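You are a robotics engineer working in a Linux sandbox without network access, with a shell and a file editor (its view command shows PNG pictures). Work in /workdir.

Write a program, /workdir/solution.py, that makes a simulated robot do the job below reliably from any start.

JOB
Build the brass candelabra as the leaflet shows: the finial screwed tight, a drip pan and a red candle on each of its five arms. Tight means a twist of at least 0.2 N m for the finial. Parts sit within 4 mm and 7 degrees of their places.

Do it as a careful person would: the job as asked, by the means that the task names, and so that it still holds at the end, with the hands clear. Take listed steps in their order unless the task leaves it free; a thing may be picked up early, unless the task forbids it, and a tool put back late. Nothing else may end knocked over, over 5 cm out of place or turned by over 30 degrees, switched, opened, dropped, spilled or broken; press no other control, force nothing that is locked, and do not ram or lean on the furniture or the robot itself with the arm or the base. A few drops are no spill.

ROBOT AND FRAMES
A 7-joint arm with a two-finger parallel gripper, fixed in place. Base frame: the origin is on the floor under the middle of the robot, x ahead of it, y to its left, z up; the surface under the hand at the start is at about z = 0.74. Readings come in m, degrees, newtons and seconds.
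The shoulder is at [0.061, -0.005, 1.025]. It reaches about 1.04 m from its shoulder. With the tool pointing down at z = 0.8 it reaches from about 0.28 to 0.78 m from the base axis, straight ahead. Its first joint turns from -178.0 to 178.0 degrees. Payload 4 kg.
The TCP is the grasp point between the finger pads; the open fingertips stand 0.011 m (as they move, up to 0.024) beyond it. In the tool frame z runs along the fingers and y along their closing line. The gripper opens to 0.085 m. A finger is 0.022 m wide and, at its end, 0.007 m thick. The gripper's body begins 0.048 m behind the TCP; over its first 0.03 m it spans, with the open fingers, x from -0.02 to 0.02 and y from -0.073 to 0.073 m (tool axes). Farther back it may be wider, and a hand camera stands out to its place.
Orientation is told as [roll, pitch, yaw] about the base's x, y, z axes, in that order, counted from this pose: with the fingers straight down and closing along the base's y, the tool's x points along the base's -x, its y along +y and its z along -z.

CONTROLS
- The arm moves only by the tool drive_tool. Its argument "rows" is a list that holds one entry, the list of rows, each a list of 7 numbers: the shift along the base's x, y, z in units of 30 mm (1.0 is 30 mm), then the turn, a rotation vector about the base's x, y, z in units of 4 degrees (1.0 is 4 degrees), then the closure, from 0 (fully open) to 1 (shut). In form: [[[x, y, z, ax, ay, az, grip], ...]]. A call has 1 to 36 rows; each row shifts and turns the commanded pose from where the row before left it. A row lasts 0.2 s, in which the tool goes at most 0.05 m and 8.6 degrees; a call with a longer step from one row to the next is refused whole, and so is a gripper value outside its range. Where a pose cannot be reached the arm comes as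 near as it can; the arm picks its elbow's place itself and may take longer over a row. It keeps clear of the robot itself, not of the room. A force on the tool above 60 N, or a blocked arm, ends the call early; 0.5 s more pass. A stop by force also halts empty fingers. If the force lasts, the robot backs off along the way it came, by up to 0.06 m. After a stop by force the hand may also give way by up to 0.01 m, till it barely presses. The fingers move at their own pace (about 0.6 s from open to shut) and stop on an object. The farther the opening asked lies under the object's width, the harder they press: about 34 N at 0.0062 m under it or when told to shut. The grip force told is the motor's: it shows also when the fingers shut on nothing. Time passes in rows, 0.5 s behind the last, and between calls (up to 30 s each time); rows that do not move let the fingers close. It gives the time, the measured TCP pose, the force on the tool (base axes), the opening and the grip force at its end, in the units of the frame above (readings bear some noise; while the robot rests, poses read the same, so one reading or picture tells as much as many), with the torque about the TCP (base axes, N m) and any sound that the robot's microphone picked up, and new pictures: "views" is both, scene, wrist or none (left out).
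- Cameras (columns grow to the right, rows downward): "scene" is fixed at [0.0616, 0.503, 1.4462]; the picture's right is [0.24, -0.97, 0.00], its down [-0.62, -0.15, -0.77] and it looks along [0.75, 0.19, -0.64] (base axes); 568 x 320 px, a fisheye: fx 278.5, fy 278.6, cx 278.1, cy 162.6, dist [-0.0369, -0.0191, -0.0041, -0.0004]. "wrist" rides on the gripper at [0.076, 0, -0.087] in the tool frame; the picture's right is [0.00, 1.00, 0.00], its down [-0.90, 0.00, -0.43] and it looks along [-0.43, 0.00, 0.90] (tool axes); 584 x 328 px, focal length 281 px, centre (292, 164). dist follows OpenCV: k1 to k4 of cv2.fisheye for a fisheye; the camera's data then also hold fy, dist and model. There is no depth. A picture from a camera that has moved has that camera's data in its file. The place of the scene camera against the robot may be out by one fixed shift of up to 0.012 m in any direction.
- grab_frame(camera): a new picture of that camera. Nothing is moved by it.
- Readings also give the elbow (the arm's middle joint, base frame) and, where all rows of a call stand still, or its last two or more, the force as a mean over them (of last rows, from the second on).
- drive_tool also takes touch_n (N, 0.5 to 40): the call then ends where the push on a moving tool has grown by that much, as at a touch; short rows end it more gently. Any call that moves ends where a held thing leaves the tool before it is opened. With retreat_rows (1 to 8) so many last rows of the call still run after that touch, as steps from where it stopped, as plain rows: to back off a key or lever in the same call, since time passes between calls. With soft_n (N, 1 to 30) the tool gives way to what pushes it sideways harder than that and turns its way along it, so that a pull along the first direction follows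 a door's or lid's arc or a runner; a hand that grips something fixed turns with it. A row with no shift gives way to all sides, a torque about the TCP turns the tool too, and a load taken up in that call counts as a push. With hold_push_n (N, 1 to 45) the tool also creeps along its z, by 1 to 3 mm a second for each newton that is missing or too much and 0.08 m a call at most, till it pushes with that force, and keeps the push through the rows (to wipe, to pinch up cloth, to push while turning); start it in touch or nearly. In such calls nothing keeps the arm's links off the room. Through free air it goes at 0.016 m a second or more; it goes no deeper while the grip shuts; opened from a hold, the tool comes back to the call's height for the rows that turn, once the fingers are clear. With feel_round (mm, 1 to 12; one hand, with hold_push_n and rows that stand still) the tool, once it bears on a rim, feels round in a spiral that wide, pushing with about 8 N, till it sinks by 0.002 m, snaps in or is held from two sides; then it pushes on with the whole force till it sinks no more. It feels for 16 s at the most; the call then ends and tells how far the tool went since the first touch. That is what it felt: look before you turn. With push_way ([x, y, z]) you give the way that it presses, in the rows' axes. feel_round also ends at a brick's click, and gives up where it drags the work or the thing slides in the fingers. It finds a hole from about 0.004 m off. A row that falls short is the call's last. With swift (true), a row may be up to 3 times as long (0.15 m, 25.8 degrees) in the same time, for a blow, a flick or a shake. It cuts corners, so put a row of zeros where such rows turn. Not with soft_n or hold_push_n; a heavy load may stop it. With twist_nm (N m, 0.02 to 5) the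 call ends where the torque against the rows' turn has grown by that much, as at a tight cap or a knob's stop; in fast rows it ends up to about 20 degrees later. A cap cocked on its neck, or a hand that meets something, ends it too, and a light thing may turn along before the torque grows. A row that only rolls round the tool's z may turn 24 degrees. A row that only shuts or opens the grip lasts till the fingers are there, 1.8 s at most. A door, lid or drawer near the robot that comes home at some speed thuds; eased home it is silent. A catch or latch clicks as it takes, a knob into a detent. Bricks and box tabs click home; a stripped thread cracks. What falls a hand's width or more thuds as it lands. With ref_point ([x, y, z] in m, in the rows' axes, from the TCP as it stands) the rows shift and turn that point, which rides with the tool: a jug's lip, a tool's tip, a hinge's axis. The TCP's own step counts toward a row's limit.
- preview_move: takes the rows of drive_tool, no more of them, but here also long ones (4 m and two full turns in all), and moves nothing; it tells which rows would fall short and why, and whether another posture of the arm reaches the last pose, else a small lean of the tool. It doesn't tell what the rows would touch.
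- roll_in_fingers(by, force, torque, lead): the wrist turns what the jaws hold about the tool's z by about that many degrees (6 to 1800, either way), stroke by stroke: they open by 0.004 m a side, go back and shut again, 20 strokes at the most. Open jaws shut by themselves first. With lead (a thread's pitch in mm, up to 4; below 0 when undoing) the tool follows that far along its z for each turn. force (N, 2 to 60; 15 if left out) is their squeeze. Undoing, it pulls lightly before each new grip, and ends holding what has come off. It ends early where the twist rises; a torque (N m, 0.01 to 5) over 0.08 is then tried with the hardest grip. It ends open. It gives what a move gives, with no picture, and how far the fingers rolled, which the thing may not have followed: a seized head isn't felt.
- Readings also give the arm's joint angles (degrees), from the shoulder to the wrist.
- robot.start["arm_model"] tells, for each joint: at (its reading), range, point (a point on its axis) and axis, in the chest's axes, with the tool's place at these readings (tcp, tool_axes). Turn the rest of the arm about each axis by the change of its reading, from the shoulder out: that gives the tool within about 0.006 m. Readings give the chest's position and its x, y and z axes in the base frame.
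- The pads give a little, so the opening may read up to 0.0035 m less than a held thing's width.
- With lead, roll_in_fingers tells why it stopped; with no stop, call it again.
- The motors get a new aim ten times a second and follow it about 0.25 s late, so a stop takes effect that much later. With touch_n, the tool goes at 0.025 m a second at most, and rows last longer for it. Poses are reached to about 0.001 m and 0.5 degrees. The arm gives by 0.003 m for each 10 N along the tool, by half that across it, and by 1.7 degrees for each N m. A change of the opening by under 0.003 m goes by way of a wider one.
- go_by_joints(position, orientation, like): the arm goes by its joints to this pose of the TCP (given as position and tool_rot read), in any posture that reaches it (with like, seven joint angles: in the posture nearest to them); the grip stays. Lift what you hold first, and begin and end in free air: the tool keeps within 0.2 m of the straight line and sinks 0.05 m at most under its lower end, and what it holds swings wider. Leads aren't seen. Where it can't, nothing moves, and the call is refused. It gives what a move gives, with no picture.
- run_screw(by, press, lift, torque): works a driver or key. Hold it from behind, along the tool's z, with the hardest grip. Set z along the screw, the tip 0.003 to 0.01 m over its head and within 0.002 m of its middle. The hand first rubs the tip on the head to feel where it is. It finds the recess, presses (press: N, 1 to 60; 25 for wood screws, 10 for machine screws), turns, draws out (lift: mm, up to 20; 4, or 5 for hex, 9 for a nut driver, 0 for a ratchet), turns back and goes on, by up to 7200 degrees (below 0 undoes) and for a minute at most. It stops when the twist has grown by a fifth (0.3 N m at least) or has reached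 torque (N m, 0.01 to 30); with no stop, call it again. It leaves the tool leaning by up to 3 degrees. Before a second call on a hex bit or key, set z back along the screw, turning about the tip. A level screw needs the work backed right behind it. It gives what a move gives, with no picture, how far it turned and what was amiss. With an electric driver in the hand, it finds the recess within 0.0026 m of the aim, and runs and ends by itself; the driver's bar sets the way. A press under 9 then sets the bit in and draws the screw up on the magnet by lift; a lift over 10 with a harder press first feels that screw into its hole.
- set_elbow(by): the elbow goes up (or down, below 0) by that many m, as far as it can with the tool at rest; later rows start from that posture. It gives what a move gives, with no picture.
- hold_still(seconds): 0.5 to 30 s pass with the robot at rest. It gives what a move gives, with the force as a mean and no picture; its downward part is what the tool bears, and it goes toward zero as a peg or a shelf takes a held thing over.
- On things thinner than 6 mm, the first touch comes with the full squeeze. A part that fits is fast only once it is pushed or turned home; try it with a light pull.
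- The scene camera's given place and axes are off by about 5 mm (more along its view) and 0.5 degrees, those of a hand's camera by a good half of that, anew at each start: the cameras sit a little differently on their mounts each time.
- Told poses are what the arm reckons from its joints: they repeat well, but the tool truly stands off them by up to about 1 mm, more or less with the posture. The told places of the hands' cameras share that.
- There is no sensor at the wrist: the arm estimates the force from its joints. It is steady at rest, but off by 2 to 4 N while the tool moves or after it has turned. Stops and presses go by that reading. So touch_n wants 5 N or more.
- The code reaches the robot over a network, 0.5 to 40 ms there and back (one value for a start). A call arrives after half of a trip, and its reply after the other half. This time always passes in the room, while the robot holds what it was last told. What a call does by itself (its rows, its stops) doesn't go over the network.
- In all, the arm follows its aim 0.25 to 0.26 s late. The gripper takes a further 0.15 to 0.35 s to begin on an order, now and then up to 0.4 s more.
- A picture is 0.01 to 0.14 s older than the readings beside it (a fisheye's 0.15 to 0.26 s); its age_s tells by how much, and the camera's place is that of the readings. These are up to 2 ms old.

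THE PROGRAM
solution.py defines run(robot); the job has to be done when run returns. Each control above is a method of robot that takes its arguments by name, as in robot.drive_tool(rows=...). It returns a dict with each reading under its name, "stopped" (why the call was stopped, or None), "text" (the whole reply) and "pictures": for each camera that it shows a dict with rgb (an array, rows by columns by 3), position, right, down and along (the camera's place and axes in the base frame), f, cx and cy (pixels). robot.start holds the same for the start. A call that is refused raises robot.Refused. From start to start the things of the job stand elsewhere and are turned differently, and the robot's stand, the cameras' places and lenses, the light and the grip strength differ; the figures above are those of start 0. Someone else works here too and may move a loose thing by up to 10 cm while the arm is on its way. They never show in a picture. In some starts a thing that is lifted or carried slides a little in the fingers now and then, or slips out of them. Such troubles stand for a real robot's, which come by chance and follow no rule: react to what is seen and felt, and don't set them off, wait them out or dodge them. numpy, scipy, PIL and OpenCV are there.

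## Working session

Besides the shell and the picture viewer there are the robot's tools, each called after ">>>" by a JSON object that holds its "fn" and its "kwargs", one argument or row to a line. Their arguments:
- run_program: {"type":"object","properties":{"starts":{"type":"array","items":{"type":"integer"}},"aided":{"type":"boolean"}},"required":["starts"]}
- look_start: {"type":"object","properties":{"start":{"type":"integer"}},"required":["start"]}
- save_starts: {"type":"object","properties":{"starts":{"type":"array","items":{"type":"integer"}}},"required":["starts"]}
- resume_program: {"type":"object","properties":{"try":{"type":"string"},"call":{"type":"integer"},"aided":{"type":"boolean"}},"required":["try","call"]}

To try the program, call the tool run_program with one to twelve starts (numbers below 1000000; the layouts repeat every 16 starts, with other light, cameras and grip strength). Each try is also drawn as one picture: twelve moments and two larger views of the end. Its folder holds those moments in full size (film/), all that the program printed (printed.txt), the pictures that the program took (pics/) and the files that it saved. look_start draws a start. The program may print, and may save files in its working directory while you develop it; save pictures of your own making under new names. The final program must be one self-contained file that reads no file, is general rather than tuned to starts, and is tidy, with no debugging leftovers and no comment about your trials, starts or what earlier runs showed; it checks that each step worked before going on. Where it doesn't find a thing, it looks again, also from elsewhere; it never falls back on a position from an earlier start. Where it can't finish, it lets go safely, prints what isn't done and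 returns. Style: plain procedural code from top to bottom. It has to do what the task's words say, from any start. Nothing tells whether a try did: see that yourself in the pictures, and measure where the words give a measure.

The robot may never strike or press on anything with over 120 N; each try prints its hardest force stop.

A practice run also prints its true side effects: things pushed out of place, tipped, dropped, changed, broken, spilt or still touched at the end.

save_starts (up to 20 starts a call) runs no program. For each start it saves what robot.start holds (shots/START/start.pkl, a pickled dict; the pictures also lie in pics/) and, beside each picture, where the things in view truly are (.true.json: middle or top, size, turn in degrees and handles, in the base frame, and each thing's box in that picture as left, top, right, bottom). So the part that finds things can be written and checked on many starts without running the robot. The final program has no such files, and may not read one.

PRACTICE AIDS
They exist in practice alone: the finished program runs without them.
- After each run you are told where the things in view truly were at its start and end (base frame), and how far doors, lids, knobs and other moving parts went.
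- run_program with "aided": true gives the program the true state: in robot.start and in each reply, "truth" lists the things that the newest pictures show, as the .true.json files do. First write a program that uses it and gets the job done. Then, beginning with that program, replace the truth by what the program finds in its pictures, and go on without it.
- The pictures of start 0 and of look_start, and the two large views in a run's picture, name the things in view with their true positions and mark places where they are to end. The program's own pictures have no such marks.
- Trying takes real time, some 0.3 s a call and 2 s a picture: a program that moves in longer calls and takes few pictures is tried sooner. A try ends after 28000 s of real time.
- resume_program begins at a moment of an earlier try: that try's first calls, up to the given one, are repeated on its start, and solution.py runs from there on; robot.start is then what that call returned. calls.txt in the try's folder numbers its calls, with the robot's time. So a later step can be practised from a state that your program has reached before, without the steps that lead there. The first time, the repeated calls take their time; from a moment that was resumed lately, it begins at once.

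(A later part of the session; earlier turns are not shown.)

```bash
cd /workdir; cat src/p2_vision.py src/p3_find.py
```

```text
# ---------------------------------------------------------------- pictures

def fingertip(opening):
    """How far the fingertips stand beyond the TCP."""
    return math.sqrt(0.05715 ** 2 - (opening / 2 - 0.00543) ** 2) - 0.0325


def aim_camera(view):
    """Places the view's camera by the TCP and the calibrated mount."""
    view["A"] = view["told"] @ turned(W["fix"][3:])
    view["c"] = view["tcp"] + view["told"] @ (W["mount"] + W["fix"][:3])


def camera_axes(picture):
    u, _, vt = np.linalg.svd(np.stack([picture["right"], picture["down"], picture["along"]], 1))
    return u @ vt


def project(view, points):
    q = (points - view["c"]) @ view["A"]
    return q[..., :2] / np.maximum(q[..., 2:], 1e-3) * view["f"] + view["middle"]


def sample(image, pixels, how=cv2.INTER_LINEAR):
    flat = pixels.reshape(-1, 2).astype(np.float32)
    padded = np.zeros((len(flat) // 1000 + 1, 1000, 2), np.float32)
    padded.reshape(-1, 2)[:len(flat)] = flat
    values = cv2.remap(image, padded, None, how, borderMode=cv2.BORDER_CONSTANT)
    return values.reshape(-1, *image.shape[2:])[:len(flat)].reshape(pixels.shape[:-1] + image.shape[2:])


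def paint_hull(mask, view, points, value):
    pixels = np.clip(project(view, points), -3000, 3000)
    cv2.fillConvexPoly(mask, cv2.convexHull(np.round(pixels).astype(np.int32)), value)


def make_view(picture, tcp, R, opening):
    """A wrist picture with its camera, maps of what each pixel is made of, and what the fingers leave clear."""
    rgb = picture["rgb"].astype(np.float32)
    view = dict(rgb=rgb, told=camera_axes(picture), tcp=tcp, f=picture["f"],
                middle=np.array([picture["cx"], picture["cy"]]) - 0.5)
    aim_camera(view)
    logs = np.log(cv2.GaussianBlur(rgb, (0, 0), 0.7) + 6)
    tone = np.dstack([logs[..., 0] - logs[..., 1], logs[..., 1] - logs[..., 2], logs[..., 1]])
    if W["tone"] is None:
        green = (tone[..., 0] < -0.03) & (tone[..., 1] > 0.05) & (tone[..., 2] > 3.9)
        W["tone"] = np.median(tone[green], 0) if green.mean() > 0.05 else None
    red, yellow, light = (tone - (np.float32([-0.11, 0.17, 5.0]) if W["tone"] is None else W["tone"])).transpose(2, 0, 1)
    golden = ramp(yellow, 0.2, 0.4) * ramp(red, 0.8, 0.65)
    view["brass"] = np.maximum(golden, ramp(light, 0.33, 0.47))
    view["wax"] = ramp(red - yellow, 0.5, 0.85)
    view["table"] = np.float32((red < 0.075) & (abs(yellow) < 0.13) & (light > -1.0) & (light < 0.35))
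    view["paper"] = np.float32((abs(red - 0.14) < 0.06) & (abs(yellow + 0.09) < 0.08) & (light > -0.3))
    bright = cv2.GaussianBlur(np.log(rgb + 12), (0, 0), 1.0)
    view["slope"] = [cv2.Sobel(bright, cv2.CV_32F, dx, 1 - dx, scale=1 / 8) for dx in (1, 0)]
    clear = np.zeros(rgb.shape[:2], np.float32)
    clear[3:-3, 3:-3] = 1
    y, z = opening / 2, fingertip(opening)
    for side in (1, -1):
        pad = corners((-0.012, y - 0.0005, z - 0.04), (0.012, y + 0.009, z + 0.001))
        link = corners((-0.014, y + 0.004, z - 0.04), (0.014, y + 0.014, z - 0.024))
        knuckle = corners((-0.02, y + 0.004, z - 0.075), (0.02, y + 0.031, z - 0.052))
        for points in (pad, np.vstack([link, knuckle])):
            paint_hull(clear, view, points * [1, side, 1] @ R.T + tcp, 0)
    view["clear"] = clear
    return view


def sketch(part, view):
    """Where a part's edges fall in a view: points in the part's axes, pixels, outward normals, which bound it."""
    free = part["kind"] == "arm" and part["state"] in ("held", "fallen")
    shape, R, t = SHAPES["free arm" if free else part["kind"]], part["R"], part["t"]
    eye = (view["c"] - t) @ R
    step = max(0.0012, 2 * np.linalg.norm(eye - shape["centre"]) / view["f"])
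    edges = outline(shape, eye, step)
    shown = (edges[0][:, 2] <= part["hidden"][0]) | (edges[0][:, 2] >= part["hidden"][1])
    points, tangent, outward, bounds = [e[shown] for e in edges]
    pixels, ahead, out = [project(view, (points + 1e-4 * d) @ R.T + t) for d in (0, tangent, outward)]
    normal = unit((ahead - pixels)[:, ::-1] * [1, -1])
    normal *= np.where(((out - pixels) * normal).sum(1, keepdims=True) < 0, -1, 1)
    return points, pixels, normal, bounds


def stuff(kind, view):
    return view["wax" if kind == "candle" else "brass"]


def contrast(kind, view, pixels, normal):
    """Sums along outlines: how much more of the part's stuff lies inside than outside, and the points in sight."""
    clear = sample(view["clear"], pixels, cv2.INTER_NEAREST)
    step = sample(stuff(kind, view), pixels - 2 * normal) - sample(stuff(kind, view), pixels + 2 * normal)
    return (step * clear).sum(-1), clear.sum(-1)


def sharpness(view, pixels, normal):
    """Sums along outlines: how plainly an edge of any colours runs there, and the points in sight."""
    clear = sample(view["clear"], pixels, cv2.INTER_NEAREST)
    dx, dy = [sample(image, pixels) for image in view["slope"]]
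    across = np.linalg.norm(dx * normal[:, :1] + dy * normal[:, 1:], axis=-1)
    along = np.linalg.norm(dx * normal[:, 1:] - dy * normal[:, :1], axis=-1)
    return (np.tanh(np.maximum(across - along, 0) / 0.1) * clear).sum(-1), clear.sum(-1)


def nearest_edges(view, pixels, normal, reach):
    """Offsets along the normals to the colour edges next to these pixels, and which of them are real."""
    s = np.arange(-reach - 1, reach + 1.01, 0.25)
    line = pixels[:, None] + normal[:, None] * s[None, :, None]
    beside = (normal[:, ::-1] * [1, -1])[:, None]
    colour = sum(sample(view["rgb"], line + k * beside, cv2.INTER_CUBIC) for k in (-1, 0, 1)) / 3
    change, s = colour[:, 6:] - colour[:, :-6], s[3:-3]
    grey = change.mean(2, keepdims=True)
    strength = np.sqrt(grey[..., 0] ** 2 + 3 * ((change - grey) ** 2).sum(2))
    rows = np.arange(len(pixels))
    j = np.clip((strength * np.exp(-0.5 * (s / reach) ** 2)).argmax(1), 1, len(s) - 2)
    for _ in range(4):
        j = np.clip(j - 1 + strength[rows[:, None], j[:, None] + [-1, 0, 1]].argmax(1), 1, len(s) - 2)
    a, b, c = [strength[rows, j + k] for k in (-1, 0, 1)]
    offset = s[j] + 0.25 * np.clip(0.5 * (a - c) / np.minimum(a - 2 * b + c, -1e-6), -1, 1)
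    return offset, (b > 10) & (b >= a) & (b >= c)


def match(part, view, reach, slide=0):
    """Pairs the part's outline with edges in the view, first sliding it by up to slide pixels to its best place."""
    points, pixels, normal, bounds = sketch(part, view)
    if slide:
        shifts = np.mgrid[-slide:slide + 1, -slide:slide + 1].reshape(2, -1).T
        score = sharpness(view, pixels + shifts[:, None], normal)[0]
        score += 0.5 * contrast(part["kind"], view, pixels[bounds] + shifts[:, None], normal[bounds])[0]
        pixels = pixels + shifts[np.argmax(score - 0.003 * len(pixels) * np.linalg.norm(shifts, axis=1))]
    clear = sample(view["clear"], pixels, cv2.INTER_NEAREST) > 0
    points, pixels, normal = points[clear], pixels[clear], normal[clear]
    offset, real = nearest_edges(view, pixels, normal, reach)
    share = (real & (abs(offset) < 0.9)).sum() / max(clear.sum(), 0.4 * len(clear), 1)
    return dict(points=points[real], edge=(pixels + normal * offset[:, None])[real], normal=normal[real],
                share=share, sight=clear.mean(), count=max(clear.sum(), 1))


def agreement(part, view):
    """The share of the part's outline that lies on edges of the view."""
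    return match(part, view, 1.5)["share"]


def fit(group, give, reaches=(3, 2, 1.5, 1.5), slide=0, axes=np.eye(3), pivot=None, calibrate=False):
    """Moves each part of the group until its outline lies on the edges of its views.

    give is how readily it moves: mm along and degrees about axes. With calibrate the camera's mount and the
    table's height are fitted too.
    """
    spread = np.tile(np.r_[np.array(give[:3]) / 1000, np.radians(give[3:])], len(group))
    spread = np.r_[spread, np.array([0.01] * 3 + [0.015] * 3 + [0.00015]) * calibrate] + 1e-7
    x = np.zeros(len(spread))
    first = [(p["R"], p["t"], p["t"] if pivot is None else pivot) for p in group]
    fix, table = W["fix"], W["table"]
    for reach in reaches:
        pairs = [(k, v, match(p, v, reach, slide)) for k, p in enumerate(group) for v in p["views"]]
        for scale in (max(slide, reach) / 2, max(slide / 4, reach / 3), reach / 3):
            H, b = np.diag(spread ** -2.0), -x / spread ** 2
            for k, view, m in pairs:
                X = m["points"] @ group[k]["R"].T + group[k]["t"]
                q = (X - view["c"]) @ view["A"]
                miss = ((project(view, X) - m["edge"]) * m["normal"]).sum(1)
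                seen = view["f"] / q[:, 2:] * np.c_[m["normal"], -(m["normal"] * q[:, :2] / q[:, 2:]).sum(1)]
                g = seen @ view["A"].T
                J = np.c_[g @ axes, np.cross(X - first[k][2], g) @ axes, -seen, -np.cross(q, seen), g[:, 2]]
                weighted = J.T / (1 + (miss / scale) ** 2)
                index = np.r_[6 * k:6 * k + 6, -7:0]
                H[np.ix_(index, index)] += weighted @ J
                b[index] -= weighted @ miss
            x += spread * np.linalg.solve(H * np.outer(spread, spread), b * spread)
            for k, (R, t, centre) in enumerate(first):
                turn = turned(axes @ x[6 * k + 3:6 * k + 6])
                group[k]["R"] = turn @ R
                group[k]["t"] = centre + turn @ (t - centre) + axes @ x[6 * k:6 * k + 3] + UP * x[-1]
            if calibrate:
                W["fix"], W["table"] = fix + x[-7:-1], table + x[-1]
                for _, view, _ in pairs:
                    aim_camera(view)
        slide = 0


def scan(kind, R, spots, views):
    """How well the part, turned by R, stands out in the views at each of these spots."""
    total, sight, size = np.zeros((3, len(spots)))
    cells = np.unique(np.floor(spots[:, :2] / 0.06), axis=0, return_inverse=True)[1].ravel()
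    for view in views:
        for cell in np.unique(cells):
            chosen = cells == cell
            points, _, normal, bounds = sketch(new_part(kind, spots[chosen].mean(0), R), view)
            if kind == "foot":
                bounds &= points[:, 2] < 0.03
            keep = np.flatnonzero(bounds)[::max(1, bounds.sum() // 50)]
            score, count = contrast(kind, view, project(view, spots[chosen, None] + points[keep] @ R.T), normal[keep])
            total[chosen] += score / max(len(keep), 1)
            sight[chosen] += count / max(len(keep), 1)
    return total / np.maximum(sight, min(0.7 * len(views), 1.5))


def likely_spots(kind, R, height, centre, radius, views):
    """Places round centre at which the views show the part's stuff where its body would be."""
    grid = np.mgrid[-radius:radius:0.003, -radius:radius:0.003].reshape(2, -1).T
    spots = np.c_[grid[gap(grid, (0, 0)) < radius] + centre[:2], np.full((gap(grid, (0, 0)) < radius).sum(), height)]
    shape = SHAPES[kind]
    r, z = (0.04, 0.015) if kind == "foot" else (0.02, 0.002) if kind == "pan" else \
        (0.4 * shape["profile"][:, 0].max(), 0.55 * shape["profile"][:, 1].max())
    probes = (np.array([(r, 0, z), (-r, 0, z), (0, r, z), (0, -r, z)]) + shape["centre"]) @ R.T
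    hits, count = np.zeros((2, len(spots)))
    for view in views:
        pixels = project(view, spots[:, None] + probes)
        clear = sample(view["clear"], pixels, cv2.INTER_NEAREST)
        hits += (sample(stuff(kind, view), pixels) * clear).sum(1)
        count += clear.sum(1)
    return spots[hits > 0.6 * np.maximum(count, 3)]


def candidates(kind, R, height, centre, radius, views, most):
    """The best places for a part so turned, as new parts with their score."""
    spots = likely_spots(kind, R, height, centre, radius, views)
    score, found = scan(kind, R, spots, views) if len(spots) else np.zeros(0), []
    while len(found) < most and len(score) and score.max() > 0.25:
        best = score.argmax()
        found.append(dict(new_part(kind, spots[best], R), score=score[best], views=list(views)))
        score[gap(spots, spots[best]) < 0.015] = 0
    return found



# ---------------------------------------------------------------- finding the parts

FLAT = (10, 10, 0, 0, 0, 0)  # how a part that stands on something may move in a fit
RACKED = (5, 5, 1, 0, 0, 5)
FREE = (5, 5, 5, 10, 10, 10)
BENCH = np.array([0.32, 0.48])
COUNT = dict(foot=1, hub=1, thick=1, cover=1, slim=1, finial=1, pan=5, candle=5, arm=5)
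MAP_ORIGIN, MAP_STEP, MAP_CELLS = np.array([-0.25, -0.05]), 0.002, 560
CANDLE_REST, ARM_REST, ARM_DROOP = 0.008, 0.0605, 3.8


def refitted(part, views, give=FLAT, slide=3, **options):
    """A copy of the part fitted to these views, with the mean share of its outline that they bear out."""
    copy = dict(part, views=views)
    fit([copy], give, (2, 1.5, 1.5), slide, **options)
    copy["share"] = np.mean([agreement(copy, view) for view in views])
    return copy


def calibrate(views):
    """Fits the camera's mount so that the plainest parts stand in one place in all views."""
    anchors = []
    for kind, most in (("foot", 1), ("pan", 4)):
        found = [c for view in views[:2] for c in candidates(kind, np.eye(3), W["table"], BENCH, 0.4, [view], most)]
        for c in sorted(found, key=lambda c: -c["score"]):
            if c["score"] > 0.55 and all(gap(c["t"], a["t"]) > 0.04 for a in anchors):
                copies = [refitted(c, [view], slide=8) for view in views if match(c, view, 1.5)["sight"] > 0.6]
                c["views"] = [copy["views"][0] for copy in copies if copy["share"] > 0.62]
                anchors.append(c)
    fit(anchors, FLAT, (2,), 8, calibrate=True)
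    fit(anchors, FLAT, (2, 2, 1.5), 3, calibrate=True)


def judged(part, views, give=FLAT, sight=0.6):
    """The part fitted to the views that show it, with a merit that tells how plainly they do."""
    views = [view for view in views if match(part, view, 1.5)["sight"] > sight]
    views = [view for view in views if scan(part["kind"], part["R"], part["t"][None], [view])[0] > 0.25]
    if not views:
        return dict(part, merit=0)
    part = refitted(part, views, give, 2)
    part["views"] = [view for view in views if agreement(part, view) > 0.6 * part["share"]]
    part["merit"] = (part["share"] + scan(part["kind"], part["R"], part["t"][None], part["views"])[0]) / 2
    return part


def overlaps(part, others):
    """Whether the part would take up the place of one of the others."""
    points = body(part)
    for other in others:
        for a, b in ((points, other), (body(other), part)):
            q, shape = (a - b["t"]) @ b["R"] - SHAPES[b["kind"]]["centre"], SHAPES[b["kind"]]["profile"]
            top = 0.03 if b["kind"] == "foot" else shape[:, 1].max()
            if ((gap(q, (0, 0)) < 0.8 * shape[:, 0].max()) & (q[:, 2] > -0.002) & (q[:, 2] < top)).any():
                return True
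    return False


def adopt(found, least):
    """Adds the best of the found parts to the known ones, as far as parts of their kind are missing."""
    for part in sorted(found, key=lambda p: -p["merit"]):
        if part["merit"] > least and len(parts(part["kind"])) < COUNT[part["kind"]] and not overlaps(part, parts()):
            W["parts"].append(part)


def find_standing(kind, centre, radius, views):
    """Parts of this kind that stand upright near centre."""
    height = W["table"] + CANDLE_REST * (kind == "candle")
    found = candidates(kind, np.eye(3), height, centre, radius, views, COUNT[kind] + 3)
    return [judged(part, views) for part in found]


def find_racked_arms(centre, radius, views):
    """Arms that hang in the rack near centre: first their cups, then the way they point."""
    cup, height = SHAPES["arm"]["centre"], W["table"] + ARM_REST
    found = []
    for spot in candidates("cup", np.eye(3), height + (spin(0, ARM_DROOP) @ cup)[2], centre, radius, views, 8):
        R = max([spin(heading, ARM_DROOP) for heading in range(0, 360, 4)], key=lambda R: sum(
            sample(view["brass"], project(view, spot["t"] + (ARM_TUBE - cup) @ R.T)).sum() for view in views))
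        found.append(judged(new_part("arm", spot["t"] - R @ cup, R), views, RACKED))
    if found:
        best = max(found, key=lambda p: p["merit"])
        found += [judged(p, views, RACKED) for p in candidates("arm", best["R"], height, best["t"], 0.22, views, 8)]
    return found


def without(things, view):
    """The view with these parts masked out."""
    known = np.zeros_like(view["clear"])
    for part in things:
        points = body(part)
        depths = (points - view["c"]) @ view["A"][:, 2]
        for pixel, depth in zip(np.round(project(view, points)[depths > 0.04]).astype(int).tolist(), depths[depths > 0.04]):
            cv2.circle(known, pixel, math.ceil(0.0035 * view["f"] / depth), 1, -1)
    return dict(view, clear=view["clear"] * (1 - known))


def halved(kind, view):
    """The view at half its size, with nothing in it but the stuff of this kind of part; for coarse searches."""
    shadow = cv2.pyrDown(stuff(kind, view))
    return dict(view, brass=shadow, wax=shadow, rgb=np.dstack([100 * shadow] * 3), clear=view["clear"][::2, ::2].copy(),
                f=view["f"] / 2, middle=view["middle"] / 2)


def carve(kind, centre, radius, step, views):
    """The points of the space over the table near centre at which all views show the stuff of this kind of part."""
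    grid = np.mgrid[-radius:radius:step, -radius:radius:step, step / 2:0.2:step].reshape(3, -1).T
    points = grid + np.r_[centre[:2], W["table"]]
    hits, misses = np.zeros((2, len(points)))
    for view in views:
        pixels = project(view, points)
        hit = sample(stuff(kind, view) * view["clear"], pixels)
        hits, misses = hits + hit, misses + sample(view["clear"], pixels) - hit
        keep = misses < 0.5 + 0.15 * len(views)
        points, hits, misses = points[keep], hits[keep], misses[keep]
    return points[(hits > 1.6) & (hits > 3 * misses) & (W["clutter"][cell_of(points)] < 0.1)]


def heaps(kind, cloud, most):
    """The middles of the thickest heaps of the cloud that are as large as the part's turned body, with their counts."""
    size, found = 1.1 * np.linalg.norm(SHAPES[kind]["profile"].max(0) * [1, 0.5]), []
    while len(cloud) > 5 and len(found) < most:
        spot = cloud[cKDTree(cloud).query_ball_point(cloud, 0.018, return_length=True).argmax()]
        for _ in range(6):
            near = np.linalg.norm(cloud - spot, axis=1) < size
            spot = cloud[near].mean(0)
        found.append((spot, near.sum()))
        cloud = cloud[np.linalg.norm(cloud - spot, axis=1) > size + 0.01]
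    return found


def find_tumbled(kind, spot, views):
    """The part of this kind that lies near spot in whatever way, with its merit."""
    middle, coarse = middle_of(kind), [halved(kind, view) for view in views]
    turns = [spin(heading, tilt) for tilt in range(0, 181, 12)
             for heading in np.arange(0, 360, 360 / max(1, round(30 * math.sin(math.radians(tilt)))))]
    if kind == "arm":
        turns = np.array([R @ spin(a) for R in turns for a in range(0, 360, 8)])
        line = spot + np.einsum("nij,kj->nki", turns, np.vstack([ARM_TUBE, ARM_PEG.mean(0), middle + UP * 0.012]) - middle)
        turns = turns[np.argsort(-sum(sample(v["brass"] * v["clear"], project(v, line)).sum(1) for v in coarse))[:100]]
    shifts, guesses = np.mgrid[-3:4, -3:4, -3:4].reshape(3, -1).T * 0.004, []
    for R in turns:
        score = scan(kind, R, spot + shifts - R @ middle, coarse)
        guesses.append((score.max(), R, spot + shifts[score.argmax()]))
    found = []
    for _, R, centre in sorted(guesses, key=lambda guess: -guess[0])[:5]:
        part = dict(new_part(kind, centre - R @ middle, R), state="fallen", views=coarse)
        fit([part], FREE, (6, 5, 4, 3, 2), pivot=centre)
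        for R in [part["R"]] + [part["R"] @ spin(0, 180)] * (kind != "arm"):
            line = part["t"] + part["R"] @ middle + np.outer(np.arange(-0.03, 0.03, 0.001), R[:, 2]) - R @ middle
            guess = dict(new_part(kind, line[scan(kind, R, line, views).argmax()], R), state="fallen")
            found.append(judged(guess, views, FREE, 0.3))
    return max(found, key=lambda part: part["merit"] + 0.03 * part["R"][2, 2] -
               0.1 * (body(part)[:, 2].min() < W["table"] - 0.003))


def turn_to_sockets(hub, views):
    """Turns the hub about its axis until its sockets lie on the dark spots of the views."""
    holes = np.array([spin(72 * k) @ (r, y, 0.022) for k in range(5) for r in (0.016, 0.022) for y in (-0.003, 0.003)])
    hub["R"] = min([hub["R"] @ spin(a) for a in range(-36, 36, 2)], key=lambda R: sum(
        np.log(sample(view["rgb"], project(view, holes @ R.T + hub["t"])) + 10).sum() for view in views))


def is_gone(part, view):
    """Whether the view shows bare table where the part should be."""
    _, pixels, normal, bounds = sketch(part, view)
    inside = (pixels - 2 * normal)[bounds]
    clear = sample(view["clear"], inside, cv2.INTER_NEAREST) > 0
    return clear.mean() > 0.6 and sample(view["table"], inside[clear]).mean() > 0.45


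def cell_of(points):
    return tuple(np.clip(np.round((points[..., :2] - MAP_ORIGIN) / MAP_STEP).astype(int), 0, MAP_CELLS - 1).T)


def disc(radius):
    return cv2.getStructuringElement(cv2.MORPH_ELLIPSE, (2 * round(radius / MAP_STEP) + 1,) * 2)


def map_cells():
    grid = MAP_ORIGIN + MAP_STEP * np.dstack(np.mgrid[:MAP_CELLS, :MAP_CELLS])
    return np.dstack([grid, np.full(grid.shape[:2], W["table"])])


def note_holders():
    """Places the arms' rack and the candles' block by the parts in them: axes, origin, corners and height of boxes."""
    arms, candles = parts("arm", "loose"), parts("candle", "loose")
    if len(arms) == 5:
        R, t = spin(heading_of(sum(arm["R"][:, 0] for arm in arms))), np.mean([arm["t"] for arm in arms], axis=0)
        W["holders"]["plate"] = R, t, (-0.031, -0.121), (0.128, 0.121), 0.011
        W["holders"]["bar"] = R, t, (-0.013, -0.121), (0.011, 0.121), ARM_REST
    if len(candles) == 5:
        spots = np.array([candle["t"] for candle in candles])
        R = spin(heading_of(np.linalg.svd(spots - spots.mean(0))[2][0]))
        W["holders"]["block"] = R, spots.mean(0), (-0.122, -0.025), (0.122, 0.025), 0.039


def map_clutter(views):
    """Heights over the table of all that is not a part: holders, the leaflet, other things."""
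    cells = map_cells()
    bare, paper, wood = np.zeros((3, MAP_CELLS, MAP_CELLS), np.float32)
    for view in views:
        pixels = project(view, cells)
        bare += sample(view["table"] * view["clear"], pixels)
        paper += sample(view["paper"] * view["clear"], pixels)
    W["bare"] |= bare > 0.9
    for part in parts(state="loose"):
        if part["t"][2] < W["table"] + 0.004:
            W["bare"] |= gap(cells, part["t"]) < SHAPES[part["kind"]]["profile"][:, 0].max() + 0.006
    for R, t, low, high, height in W["holders"].values():
        local = ((cells - t) @ R)[..., :2]
        wood[((local > low) & (local < high)).all(-1)] = height
    taken = cv2.morphologyEx(np.uint8(~W["bare"]), cv2.MORPH_OPEN, disc(0.008))
    paper = cv2.morphologyEx(np.uint8(paper > 0.9), cv2.MORPH_CLOSE, disc(0.02)) * taken
    paper = cv2.morphologyEx(paper, cv2.MORPH_OPEN, disc(0.03))
    leaflet = paper * np.minimum(2.4 * cv2.distanceTransform(taken, cv2.DIST_L2, 3) * MAP_STEP, 0.26)
    unknown = 0.045 * taken * (cv2.dilate(wood, disc(0.03)) == 0)
    W["clutter"] = np.float32(np.max([wood, leaflet, unknown], axis=0))
```

```bash
cd /workdir; cat src/p4_move.py src/p5_survey.py
```

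```text
# ---------------------------------------------------------------- moving

UPPER_ARM, FOREARM, HAND_LENGTH = 0.4208, 0.3143, 0.31
WIDEST = 0.085


class Trouble(Exception):
    """A step did not go as it should; it may be tried again."""


def hand(heading, lean=0.0):
    """The tool's axes with its camera side towards heading and the fingers leaning that way."""
    return spin(heading - 180, lean) @ TOOL_DOWN


def facing(R):
    return heading_of(R[:, 1]) + 90


def bearing(p):
    return heading_of(p - W["shoulder"])


def joints_for(p, R, flipped=False):
    """Joint angles for a pose, with the elbow up and the wrist bent down or flipped; None if out of reach."""
    wrist = p - HAND_LENGTH * R[:, 2] - W["shoulder"]
    cosine = (wrist @ wrist - UPPER_ARM ** 2 - FOREARM ** 2) / (2 * UPPER_ARM * FOREARM)
    if abs(cosine) >= 1:
        return None
    elbow = math.acos(cosine)
    lift = math.atan2(gap(wrist, (0, 0)), wrist[2]) - math.atan2(FOREARM * math.sin(elbow), UPPER_ARM + FOREARM * cosine)
    M = spin(heading_of(wrist), math.degrees(lift + elbow)).T @ R
    roll, twist = heading_of(M[:, 2]), heading_of(M[2] * [-1, 1, 1])
    bend = angle_between(M[:, 2], UP) * (-1 if flipped else 1)
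    return np.array([heading_of(wrist), math.degrees(lift), 0, math.degrees(elbow),
                     wrapped(180 * flipped - roll), bend, wrapped(180 * flipped + 180 - twist)])


def ease(p, R, flipped=False):
    """How many degrees the joints keep from awkward angles at a pose; below 0 it should not be used."""
    q = joints_for(p, R, flipped)
    if q is None:
        return -90
    return min(q[3] - 20, 140 - q[3], (150 if flipped else 115) - abs(q[4]), abs(q[5]) - 14, 111 - abs(q[5]),
               160 - abs(q[6]))


def note(reply):
    """Takes in the readings of a reply; a held part rides with the tool, unless it has left it."""
    W["reply"], W["p"], W["opening"] = reply, np.array(reply["position"]), reply["grip_width"]
    W["R"] = Rotation.from_euler("xyz", reply["tool_rot"], degrees=True).as_matrix() @ TOOL_DOWN
    for part in parts(state="held"):
        part["R"], part["t"] = W["R"] @ part["hold"][0], W["p"] + W["R"] @ part["hold"][1]
        if W["closure"] == 1 and (W["opening"] < 0.003 or "left the tool" in (reply["stopped"] or "")):
            forget(part)
            W["aim"] = W["p"], W["R"]
            raise Trouble(f"the {part['kind']} slipped out of the fingers")
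    return reply


def forget(part):
    """Gives up knowing where a part is, so that it is searched for."""
    W["parts"] = others(part)
    W["dropped"].add(part["kind"])
    W["stale"] = True


def drive(poses, **options):
    """Sends the tool through poses that lie a row apart; tells whether it got to the last."""
    rows, (p, R) = [], W["aim"]
    for next_p, next_R in poses:
        turn = Rotation.from_matrix(next_R @ R.T).as_rotvec(degrees=True)
        rows.append([float(x) for x in (*(next_p - p) / 0.03, *turn / 4, W["closure"])])
        p, R = next_p, next_R
    for start in range(0, len(rows), 36):
        stopped = note(W["robot"].drive_tool(rows=[rows[start:start + 36]], **options))["stopped"]
        if stopped:
            break
    if not stopped and np.linalg.norm(W["p"] - p) > 0.002:
        note(W["robot"].hold_still(seconds=0.6))
    miss, twist = W["p"] - p, Rotation.from_matrix(W["R"] @ R.T).as_rotvec()
    arrived = not stopped and np.linalg.norm(miss) < 0.0035 and np.linalg.norm(twist) < 0.04
    if arrived:
        W["aim"] = p + 0.3 * miss, turned(0.3 * twist) @ R
    elif stopped and "row's line" in stopped:
        W["aim"] = min(between(W["aim"], (p, R), 0.0002), key=lambda pose: np.linalg.norm(pose[0] - W["p"]))
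    else:
        W["aim"] = W["p"], W["R"]
    return arrived


def between(start, end, step=0.04, turn=7.0):
    """Poses a row apart on the straight way from start to end."""
    (p, R), (end_p, end_R) = start, end
    twist = Rotation.from_matrix(end_R @ R.T).as_rotvec()
    count = math.ceil(max(np.linalg.norm(end_p - p) / step, math.degrees(np.linalg.norm(twist)) / turn, 1))
    return [(p + (end_p - p) * s, turned(twist * s) @ R) for s in np.arange(1, count + 1) / count]


def go(p, R=None, step=0.04, **options):
    return drive(between(W["aim"], (p, W["aim"][1] if R is None else R), step), **options)


def rise(by, step=0.04):
    return go(W["aim"][0] + UP * by, step=step)


def set_opening(width):
    W["closure"] = float(np.clip(1 - width / WIDEST, 0, 1))
    drive([W["aim"]] * 3)


def feel_to(p, R=None, step=0.02, pushes=(9, 13, 16, 16, 16)):
    """Moves on gently until p or a touch, and returns how far short it stays.

    The force reading wavers, so a stop only counts when a firmer push gets no farther.
    """
    way = unit(p - W["p"])
    for push in pushes:
        before = W["p"]
        go(p, R, step, touch_n=push)
        if not W["reply"]["stopped"] or push == pushes[-1] and (W["p"] - before) @ way < 0.0015:
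            break
    return (p - W["p"]) @ way


def settle(p, R):
    """Comes down to a pose until it is met closely, since very small moves are not followed."""
    for _ in range(5):
        drive(between(W["aim"], (p + UP * 0.004, R)) + [(p, R)] * 2)
        if gap(W["p"], p) < 0.0003:
            break


def look():
    """A new view from the wrist camera."""
    note(W["robot"].drive_tool(rows=[[[0] * 6 + [W["closure"]]]], views="wrist"))
    return make_view(W["reply"]["pictures"]["wrist"], W["p"], W["R"], W["opening"])


def hand_skin(opening):
    """Points all over the hand, its cameras and the wrist, in the tool's axes."""
    y, z = opening / 2, fingertip(opening)
    finger = [block((-0.011, y, z - 0.038), (0.011, y + 0.008, z)),
              block((-0.014, y, z - 0.04), (0.014, y + 0.016, z - 0.026)),
              block((-0.02, y, -0.05), (0.02, min(y + 0.04, 0.074), z - 0.038)),
              block((-0.021, 0, -0.09), (0.021, 0.064 + 0.11 * opening, -0.048))]
    around = np.array([spin(a)[:, 0] for a in range(0, 360, 10)])
    wrist = [around * (0.04 if back < 0.19 else 0.048) - UP * back for back in np.arange(0.092, 0.33, 0.008)]
    fittings = [block((0.04, -0.021, -0.124), (0.103, 0.021, -0.072)),
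                block((-0.057, -0.019, -0.122), (-0.03, 0.019, -0.08)),
                block((0.02, -0.05, -0.18), (0.082, 0.05, -0.143))]
    return np.vstack(finger + [points * [1, -1, 1] for points in finger] + wrist + fittings)


def heights(things):
    """The top of these parts and of the clutter, over each cell of the map."""
    top = W["table"] + np.where(W["clutter"] > 0, W["clutter"], -1)
    for part in things:
        points = body(part)
        np.maximum.at(top, cell_of(points), points[:, 2])
    return np.float32(top)


def margins(things):
    """Height maps of these parts and the clutter, widened by growing margins."""
    top = heights(things)
    return [(margin, cv2.dilate(top, disc(margin)) + 0.002) for margin in (0.004, 0.008, 0.012, 0.018)]


def room_for(points, maps):
    """The widest margin that these points keep, also on their way up."""
    cells = cell_of(points)
    return max([0] + [margin for margin, top in maps if (points[:, 2] > top[cells]).all()])


def room_below(top, level):
    """The distance from each cell to the nearest thing that is higher than level."""
    return cv2.distanceTransform(np.uint8(top <= W["table"] + level), cv2.DIST_L2, 5) * MAP_STEP


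def travel(p, R, opening=None, flipped=None):
    """Goes up, over all that stands in the way, and down to a pose."""
    if opening is not None:
        W["closure"] = float(np.clip(1 - opening / WIDEST, 0, 1))
    if flipped is not None and flipped != W["flipped"]:
        flip_wrist(flipped)
    start, start_R = W["aim"]
    cloud = np.vstack([hand_skin(WIDEST)[::3]] + [(body(q) - W["p"]) @ W["R"] for q in parts(state="held")])
    top = cv2.dilate(heights([q for q in parts() if q["state"] != "held"]), disc(0.036))
    top = np.maximum(top, W["table"] + 0.1)
    swing = wrapped(facing(R) - bearing(p)) + wrapped(bearing(p) - bearing(start)) - wrapped(facing(start_R) - bearing(start))
    tilt = Rotation.from_matrix((spin(swing) @ start_R).T @ R).as_rotvec()
    count = math.ceil(max(gap(p, start) / 0.04, abs(swing) / 6.5, math.degrees(np.linalg.norm(tilt)) / 4, 1))
    way = [(start + (p - start) * s, spin(swing * s) @ start_R @ turned(tilt * s)) for s in np.arange(count + 1) / count]
    need = np.array([(top[cell_of(cloud @ B.T + q)] - cloud @ B[2]).max() + 0.018 for q, B in way])
    need = np.maximum(need, [q[2] for q, _ in way])
    level = np.minimum(np.maximum.accumulate(need), np.maximum.accumulate(need[::-1])[::-1])
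    way = [W["aim"]] + [(np.r_[q[:2], z], B) for (q, B), z in zip(way, level)]
    poses = [pose for a, b in zip(way, way[1:]) for pose in between(a, b, 0.045, 8.2)]
    arrived, like = drive(poses), joints_for(*way[-1], W["flipped"])
    if not arrived or like is not None and abs(like - W["reply"]["joint angles"]).max() > 70:
        regain(*way[-1])
    if not go(p, R) and np.linalg.norm(W["p"] - p) > 0.006:
        raise Trouble("the way down was blocked")


def by_joints(p, R, flipped):
    """Goes to a pose in the planned posture; tells whether the robot found a way."""
    like = joints_for(p, R, flipped)
    if like is None:
        return False
    angles = Rotation.from_matrix(R @ TOOL_DOWN).as_euler("xyz", degrees=True)
    try:
        note(W["robot"].go_by_joints(position=p.tolist(), orientation=angles.tolist(), like=like.tolist()))
    except W["robot"].Refused:
        return False
    W["aim"], W["flipped"] = (W["p"], W["R"]), W["reply"]["joint angles"][5] < 0
    return W["flipped"] == flipped


def regain(p, R):
    """Brings the arm back into its planned posture, well above everything, and then to the pose."""
    if W["reply"]["stopped"]:
        raise Trouble("the way was blocked")
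    flipped, high = W["flipped"], max(p[2], 1.06)
    while joints_for(np.r_[p[:2], high], R, flipped) is None and high > p[2]:
        high -= 0.01
    go(np.r_[W["p"][:2], max(high, W["p"][2])])
    by_joints(np.r_[p[:2], high], R, flipped)
    go(p, R)


def flip_wrist(flipped):
    """Changes between the two postures of the wrist, high over the near edge of the table."""
    for heading, reach, height in ((48, 0.53, 0.06), (60, 0.56, 0.1), (40, 0.5, 0.12), (75, 0.55, 0.06)):
        spot = W["shoulder"] + spin(75)[:, 0] * reach + UP * height
        travel(spot, hand(heading, 46 if W["flipped"] else 30))
        if any(by_joints(spot, hand(heading, lean), flipped) for lean in ((46, 56) if flipped else (30, 20, 10))):
            return
    raise Trouble("the wrist cannot be turned over")


def viewpoint(target, heading, lean, distance):
    """The pose from which the camera has the target in the middle of its picture."""
    R = hand(heading, lean)
    return target - R @ (W["lens"] + distance * W["sight"]), R


# ---------------------------------------------------------------- the candelabra as it grows

ROD_TOP = 0.194
SEATS = dict(thick=0.036, hub=0.091, cover=0.1245, slim=0.1355, finial=0.1805)  # heights over the table
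SOCKET = np.array([0.0197, 0, 0.022])  # an arm's place in the hub's axes
CUP_RIM, CUP_SEATS = 0.0312, dict(pan=0.0061, candle=0.0112)  # heights in an arm's axes


def cup_point(arm, height):
    return arm["t"] + arm["R"] @ (SHAPES["arm"]["centre"] + UP * height)


def arm_place(hub, heading):
    """The axes and origin of the arm in the socket that points nearest to heading."""
    R = min([hub["R"] @ spin(72 * k) for k in range(5)], key=lambda R: abs(wrapped(heading_of(R[:, 0]) - heading)))
    return R, hub["t"] + R @ SOCKET


def bare_arms(kind):
    """The mounted arms that still lack a part of this kind."""
    return [arm for arm in parts("arm", "mounted")
            if all(gap(part["t"], cup_point(arm, 0)) > 0.03 for part in parts(kind, "mounted"))]


def open_places(kind):
    """The axes and origins with which a part of this kind can be mounted now."""
    if kind in CUP_SEATS:
        return [(arm["R"], cup_point(arm, CUP_SEATS[kind])) for arm in bare_arms(kind)]
    if kind == "arm":
        places = [arm_place(hub, heading_of(hub["R"][:, 0]) + 72 * k) for hub in parts("hub", "mounted") for k in range(5)]
        return [(R, t) for R, t in places if all(gap(t, arm["t"]) > 0.01 for arm in parts("arm", "mounted"))]
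    return [(np.eye(3), foot["t"] + UP * SEATS[kind]) for foot in parts("foot", "mounted") if kind in SEATS]


def move_mounted(by, angle=0.0):
    """Takes note that the candelabra has shifted and its hub has turned."""
    centre = the("foot")["t"]
    for part in parts(state="mounted"):
        part["R"], part["t"] = spin(angle) @ part["R"], centre + by + spin(angle) @ (part["t"] - centre)


def find_rod(views):
    """Takes over the foot's place from the views; searches for it if it has been moved."""
    foot = the("foot")
    views = [view for view in views if match(foot, view, 1.5)["sight"] > 0.6] or views
    seen = refitted(foot, views, FLAT, 5)
    if seen["share"] < 0.4:
        found = candidates("foot", np.eye(3), W["table"], foot["t"], 0.15, views, 3)
        seen = max([seen] + [refitted(dict(foot, t=c["t"]), views) for c in found], key=lambda p: p["share"])
    if seen["share"] < 0.4:
        raise Trouble("the foot is not to be seen")
    W["stale"] |= gap(seen["t"], foot["t"]) > 0.01
    move_mounted(seen["t"] - foot["t"])


def seat_arms():
    for arm in parts("arm", "mounted"):
        R, t = arm_place(the("hub"), heading_of(arm["R"][:, 0]))
        arm.update(R=R @ spin(0, 1.5), t=t)


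def find_hub(view):
    hub = the("hub")
    hub.update(refitted(hub, [view], (1, 1, 0.1, 1, 1, 5), 3, pivot=hub["t"] + UP * 0.011))
    seat_arms()


def find_cup(arm, view):
    arm.update(refitted(arm, [view], (0.3, 0.3, 0.05, 0, 0.5, 3), 4))
    if arm["share"] < 0.3:
        W["stale"] = True
        raise Trouble("a cup is not to be seen")


def find_candelabra(views):
    """Takes over where the foot stands and which way the arms point."""
    find_rod(views)
    centre, arms = the("foot")["t"], parts("arm", "mounted")
    if arms:
        line = np.vstack([np.vstack([ARM_TUBE[5:], middle_of("arm")]) @ arm["R"].T + arm["t"] - centre for arm in arms])
        angles = np.arange(-180, 180, 0.5)
        points = np.array([line @ spin(a).T + centre for a in angles])
        score = sum(sample(view["brass"] * view["clear"], project(view, points)).sum(1) for view in views)
        move_mounted(0, angles[np.argmax(np.convolve(score, np.ones(5), "same") * np.where(abs(angles) > 36, 0.8, 1))])
    for arm in arms:
        near = [view for view in views if match(arm, view, 1.5)["sight"] > 0.6]
        arm.update(refitted(arm, near, (1, 1, 0.5, 1, 2, 3), 3) if near else {})


def study_candelabra():
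    """Measures the candelabra from three sides, and returns the views."""
    foot, views = the("foot"), []
    distance = 0.33 if parts("candle", "mounted") else 0.29
    for turn, lean in ((-30, 35), (0, 45), (30, 35)):
        travel(*viewpoint(foot["t"] + UP * 0.125, bearing(foot["t"]) + turn, lean, distance), WIDEST, False)
        views.append(look())
    find_candelabra(views)
    return views


# ---------------------------------------------------------------- surveying

# the point looked at, and the hand's heading, lean and distance
SURVEY = [((0.48, 0.42), 40, 40, 0.45), ((0.40, 0.33), 40, 25, 0.43), ((0.27, 0.43), -5, 25, 0.36),
          ((0.27, 0.45), 60, 0, 0.38), ((0.22, 0.47), 65, 25, 0.43), ((0.10, 0.70), 80, 38, 0.44),
          ((0.27, 0.43), 125, 25, 0.36)]
WIDER_SURVEY = [((0.55, 0.28), 20, 30, 0.40), ((0.45, 0.55), 45, 40, 0.40), ((0.25, 0.68), 70, 40, 0.40),
                ((0.08, 0.55), 90, 25, 0.42)]


def look_from(places):
    views = []
    for spot, heading, lean, distance in places:
        p, R = viewpoint(np.r_[spot, W["table"]], heading, lean, distance)
        p[2] = max([p[2]] + [body(part)[:, 2].max() + 0.05 for part in parts(state="mounted")])
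        travel(p, R, WIDEST, False)
        views.append(look())
    return views


def look_round(spot, count):
    """Close views of a spot from directions that lie well apart."""
    maps, cloud, options, chosen, views = margins(parts())[-1:], hand_skin(WIDEST), [], [], []
    for turn, lean in itertools.product(range(-90, 91, 30), range(0, 61, 12)):
        for distance in (0.24, 0.28, 0.33, 0.4):
            p, R = viewpoint(spot, bearing(spot) + turn, lean, distance)
            if ease(p, R) > 3 and room_for(cloud @ R.T + p - UP * 0.025, maps):
                options.append((p, R, 150 * distance + abs(turn) / 15))
                break
    for _ in range(count if options else 0):
        chosen.append(max(options, key=lambda o: min(
            [45] + [angle_between(o[1] @ W["sight"], c[1] @ W["sight"]) for c in chosen]) - o[2]))
    for p, R, _ in sorted(chosen, key=lambda option: wrapped(facing(option[1]) - bearing(spot))):
        travel(p, R, WIDEST, False)
        views.append(look())
    return views


def missing():
    return [kind for kind in COUNT if len(parts(kind)) < COUNT[kind]]


def classify(part):
    """Tells of a part that was found in any pose whether it is in its place, stands ready or has fallen."""
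    kind, axis, height = part["kind"], part["R"][:, 2], part["t"][2] - W["table"]
    for R, t in open_places(kind):
        if np.linalg.norm(part["t"] - t) < 0.004 and angle_between(axis, R[:, 2]) < 7:
            return dict(part, state="mounted")
    if kind == "arm":
        return dict(part, state="loose") if angle_between(axis, UP) < 8 and abs(height - ARM_REST) < 0.006 else part
    for rest in (0, CANDLE_REST) if kind == "candle" else (0,):
        if angle_between(axis, UP) < 6 and abs(height - rest) < 0.004:
            return refitted(new_part(kind, np.r_[part["t"][:2], W["table"] + rest]), part["views"])
    return part


def inspect(kinds, spot):
    """Looks closely at a spot, adds the part of one of these kinds that it finds there, and tells whether it did."""
    views = [without(parts(), view) for view in look_round(spot, 4)]
    found = [find_tumbled(kind, middle, views) for kind in kinds
             for middle, _ in heaps(kind, carve(kind, spot, 0.11 if kind == "arm" else 0.06, 0.003, views), 1)]
    best = max(found, key=lambda part: part["merit"], default=None)
    if best is None or best["merit"] < 0.5:
        return False
    part = classify(best)
    if part["kind"] == "hub":
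        turn_to_sockets(part, views)
    W["parts"].append(part)
    return True


def find_fallen(views):
    """Inspects the places at which the views show brass or wax that belongs to no known part."""
    for waxen in (True, False):
        tried = []
        while len(tried) < 4:
            kinds = [kind for kind in missing() if (kind == "candle") == waxen]
            if not kinds:
                break
            cloud = carve(kinds[0], BENCH, 0.5, 0.005, [without(parts(), view) for view in views])
            spots = [spot for spot, _ in heaps(kinds[0], cloud, 8) if all(gap(spot, t) > 0.03 for t in tried)]
            if not spots:
                break
            tried.append(spots[0])
            inspect(kinds, spots[0])


def find_loose(views, known):
    """Finds the parts that stand as they should. One that was dropped and is in a new place is left to be inspected."""
    W["parts"] = parts(state="mounted")
    found = [p for kind in missing() if kind != "arm" for p in find_standing(kind, BENCH, 0.45, views)]
    if "arm" in missing():
        found += find_racked_arms(BENCH, 0.55, views)
    unmoved = [dict(q, merit=p["merit"]) for p in found for q in known
               if p["kind"] == q["kind"] in W["dropped"] and gap(p["t"], q["t"]) < 0.005]
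    adopt([p for p in found if p["kind"] not in W["dropped"]] + unmoved, 0.45)


def survey():
    """Looks over the table and finds all parts; looks again if one is missing or has moved meanwhile."""
    known = parts(state="loose")
    for _ in range(3):
        views = look_from(SURVEY)
        if not W["calibrated"]:
            calibrate(views)
        if parts("foot", "mounted"):
            find_candelabra(views)
        find_loose(views, known)
        if missing():
            views += look_from(WIDER_SURVEY)
            find_loose(views, known)
        if not any(is_gone(part, view) for part in parts(state="loose") for view in views):
            break
    for hub in parts("hub", "loose"):
        turn_to_sockets(hub, hub["views"])
    if not W["calibrated"]:
        fit(parts(), FLAT, (1.5, 1.5), calibrate=True)
        note_holders()
    map_clutter(views)
    W["calibrated"] |= len(missing()) < 3
    find_fallen(views)
    W["stale"] = False


def watch(view):
    """Notes whether a part that lay about has left its place."""
    W["stale"] |= any(is_gone(part, view) for part in parts(state="loose") + parts(state="fallen"))
```

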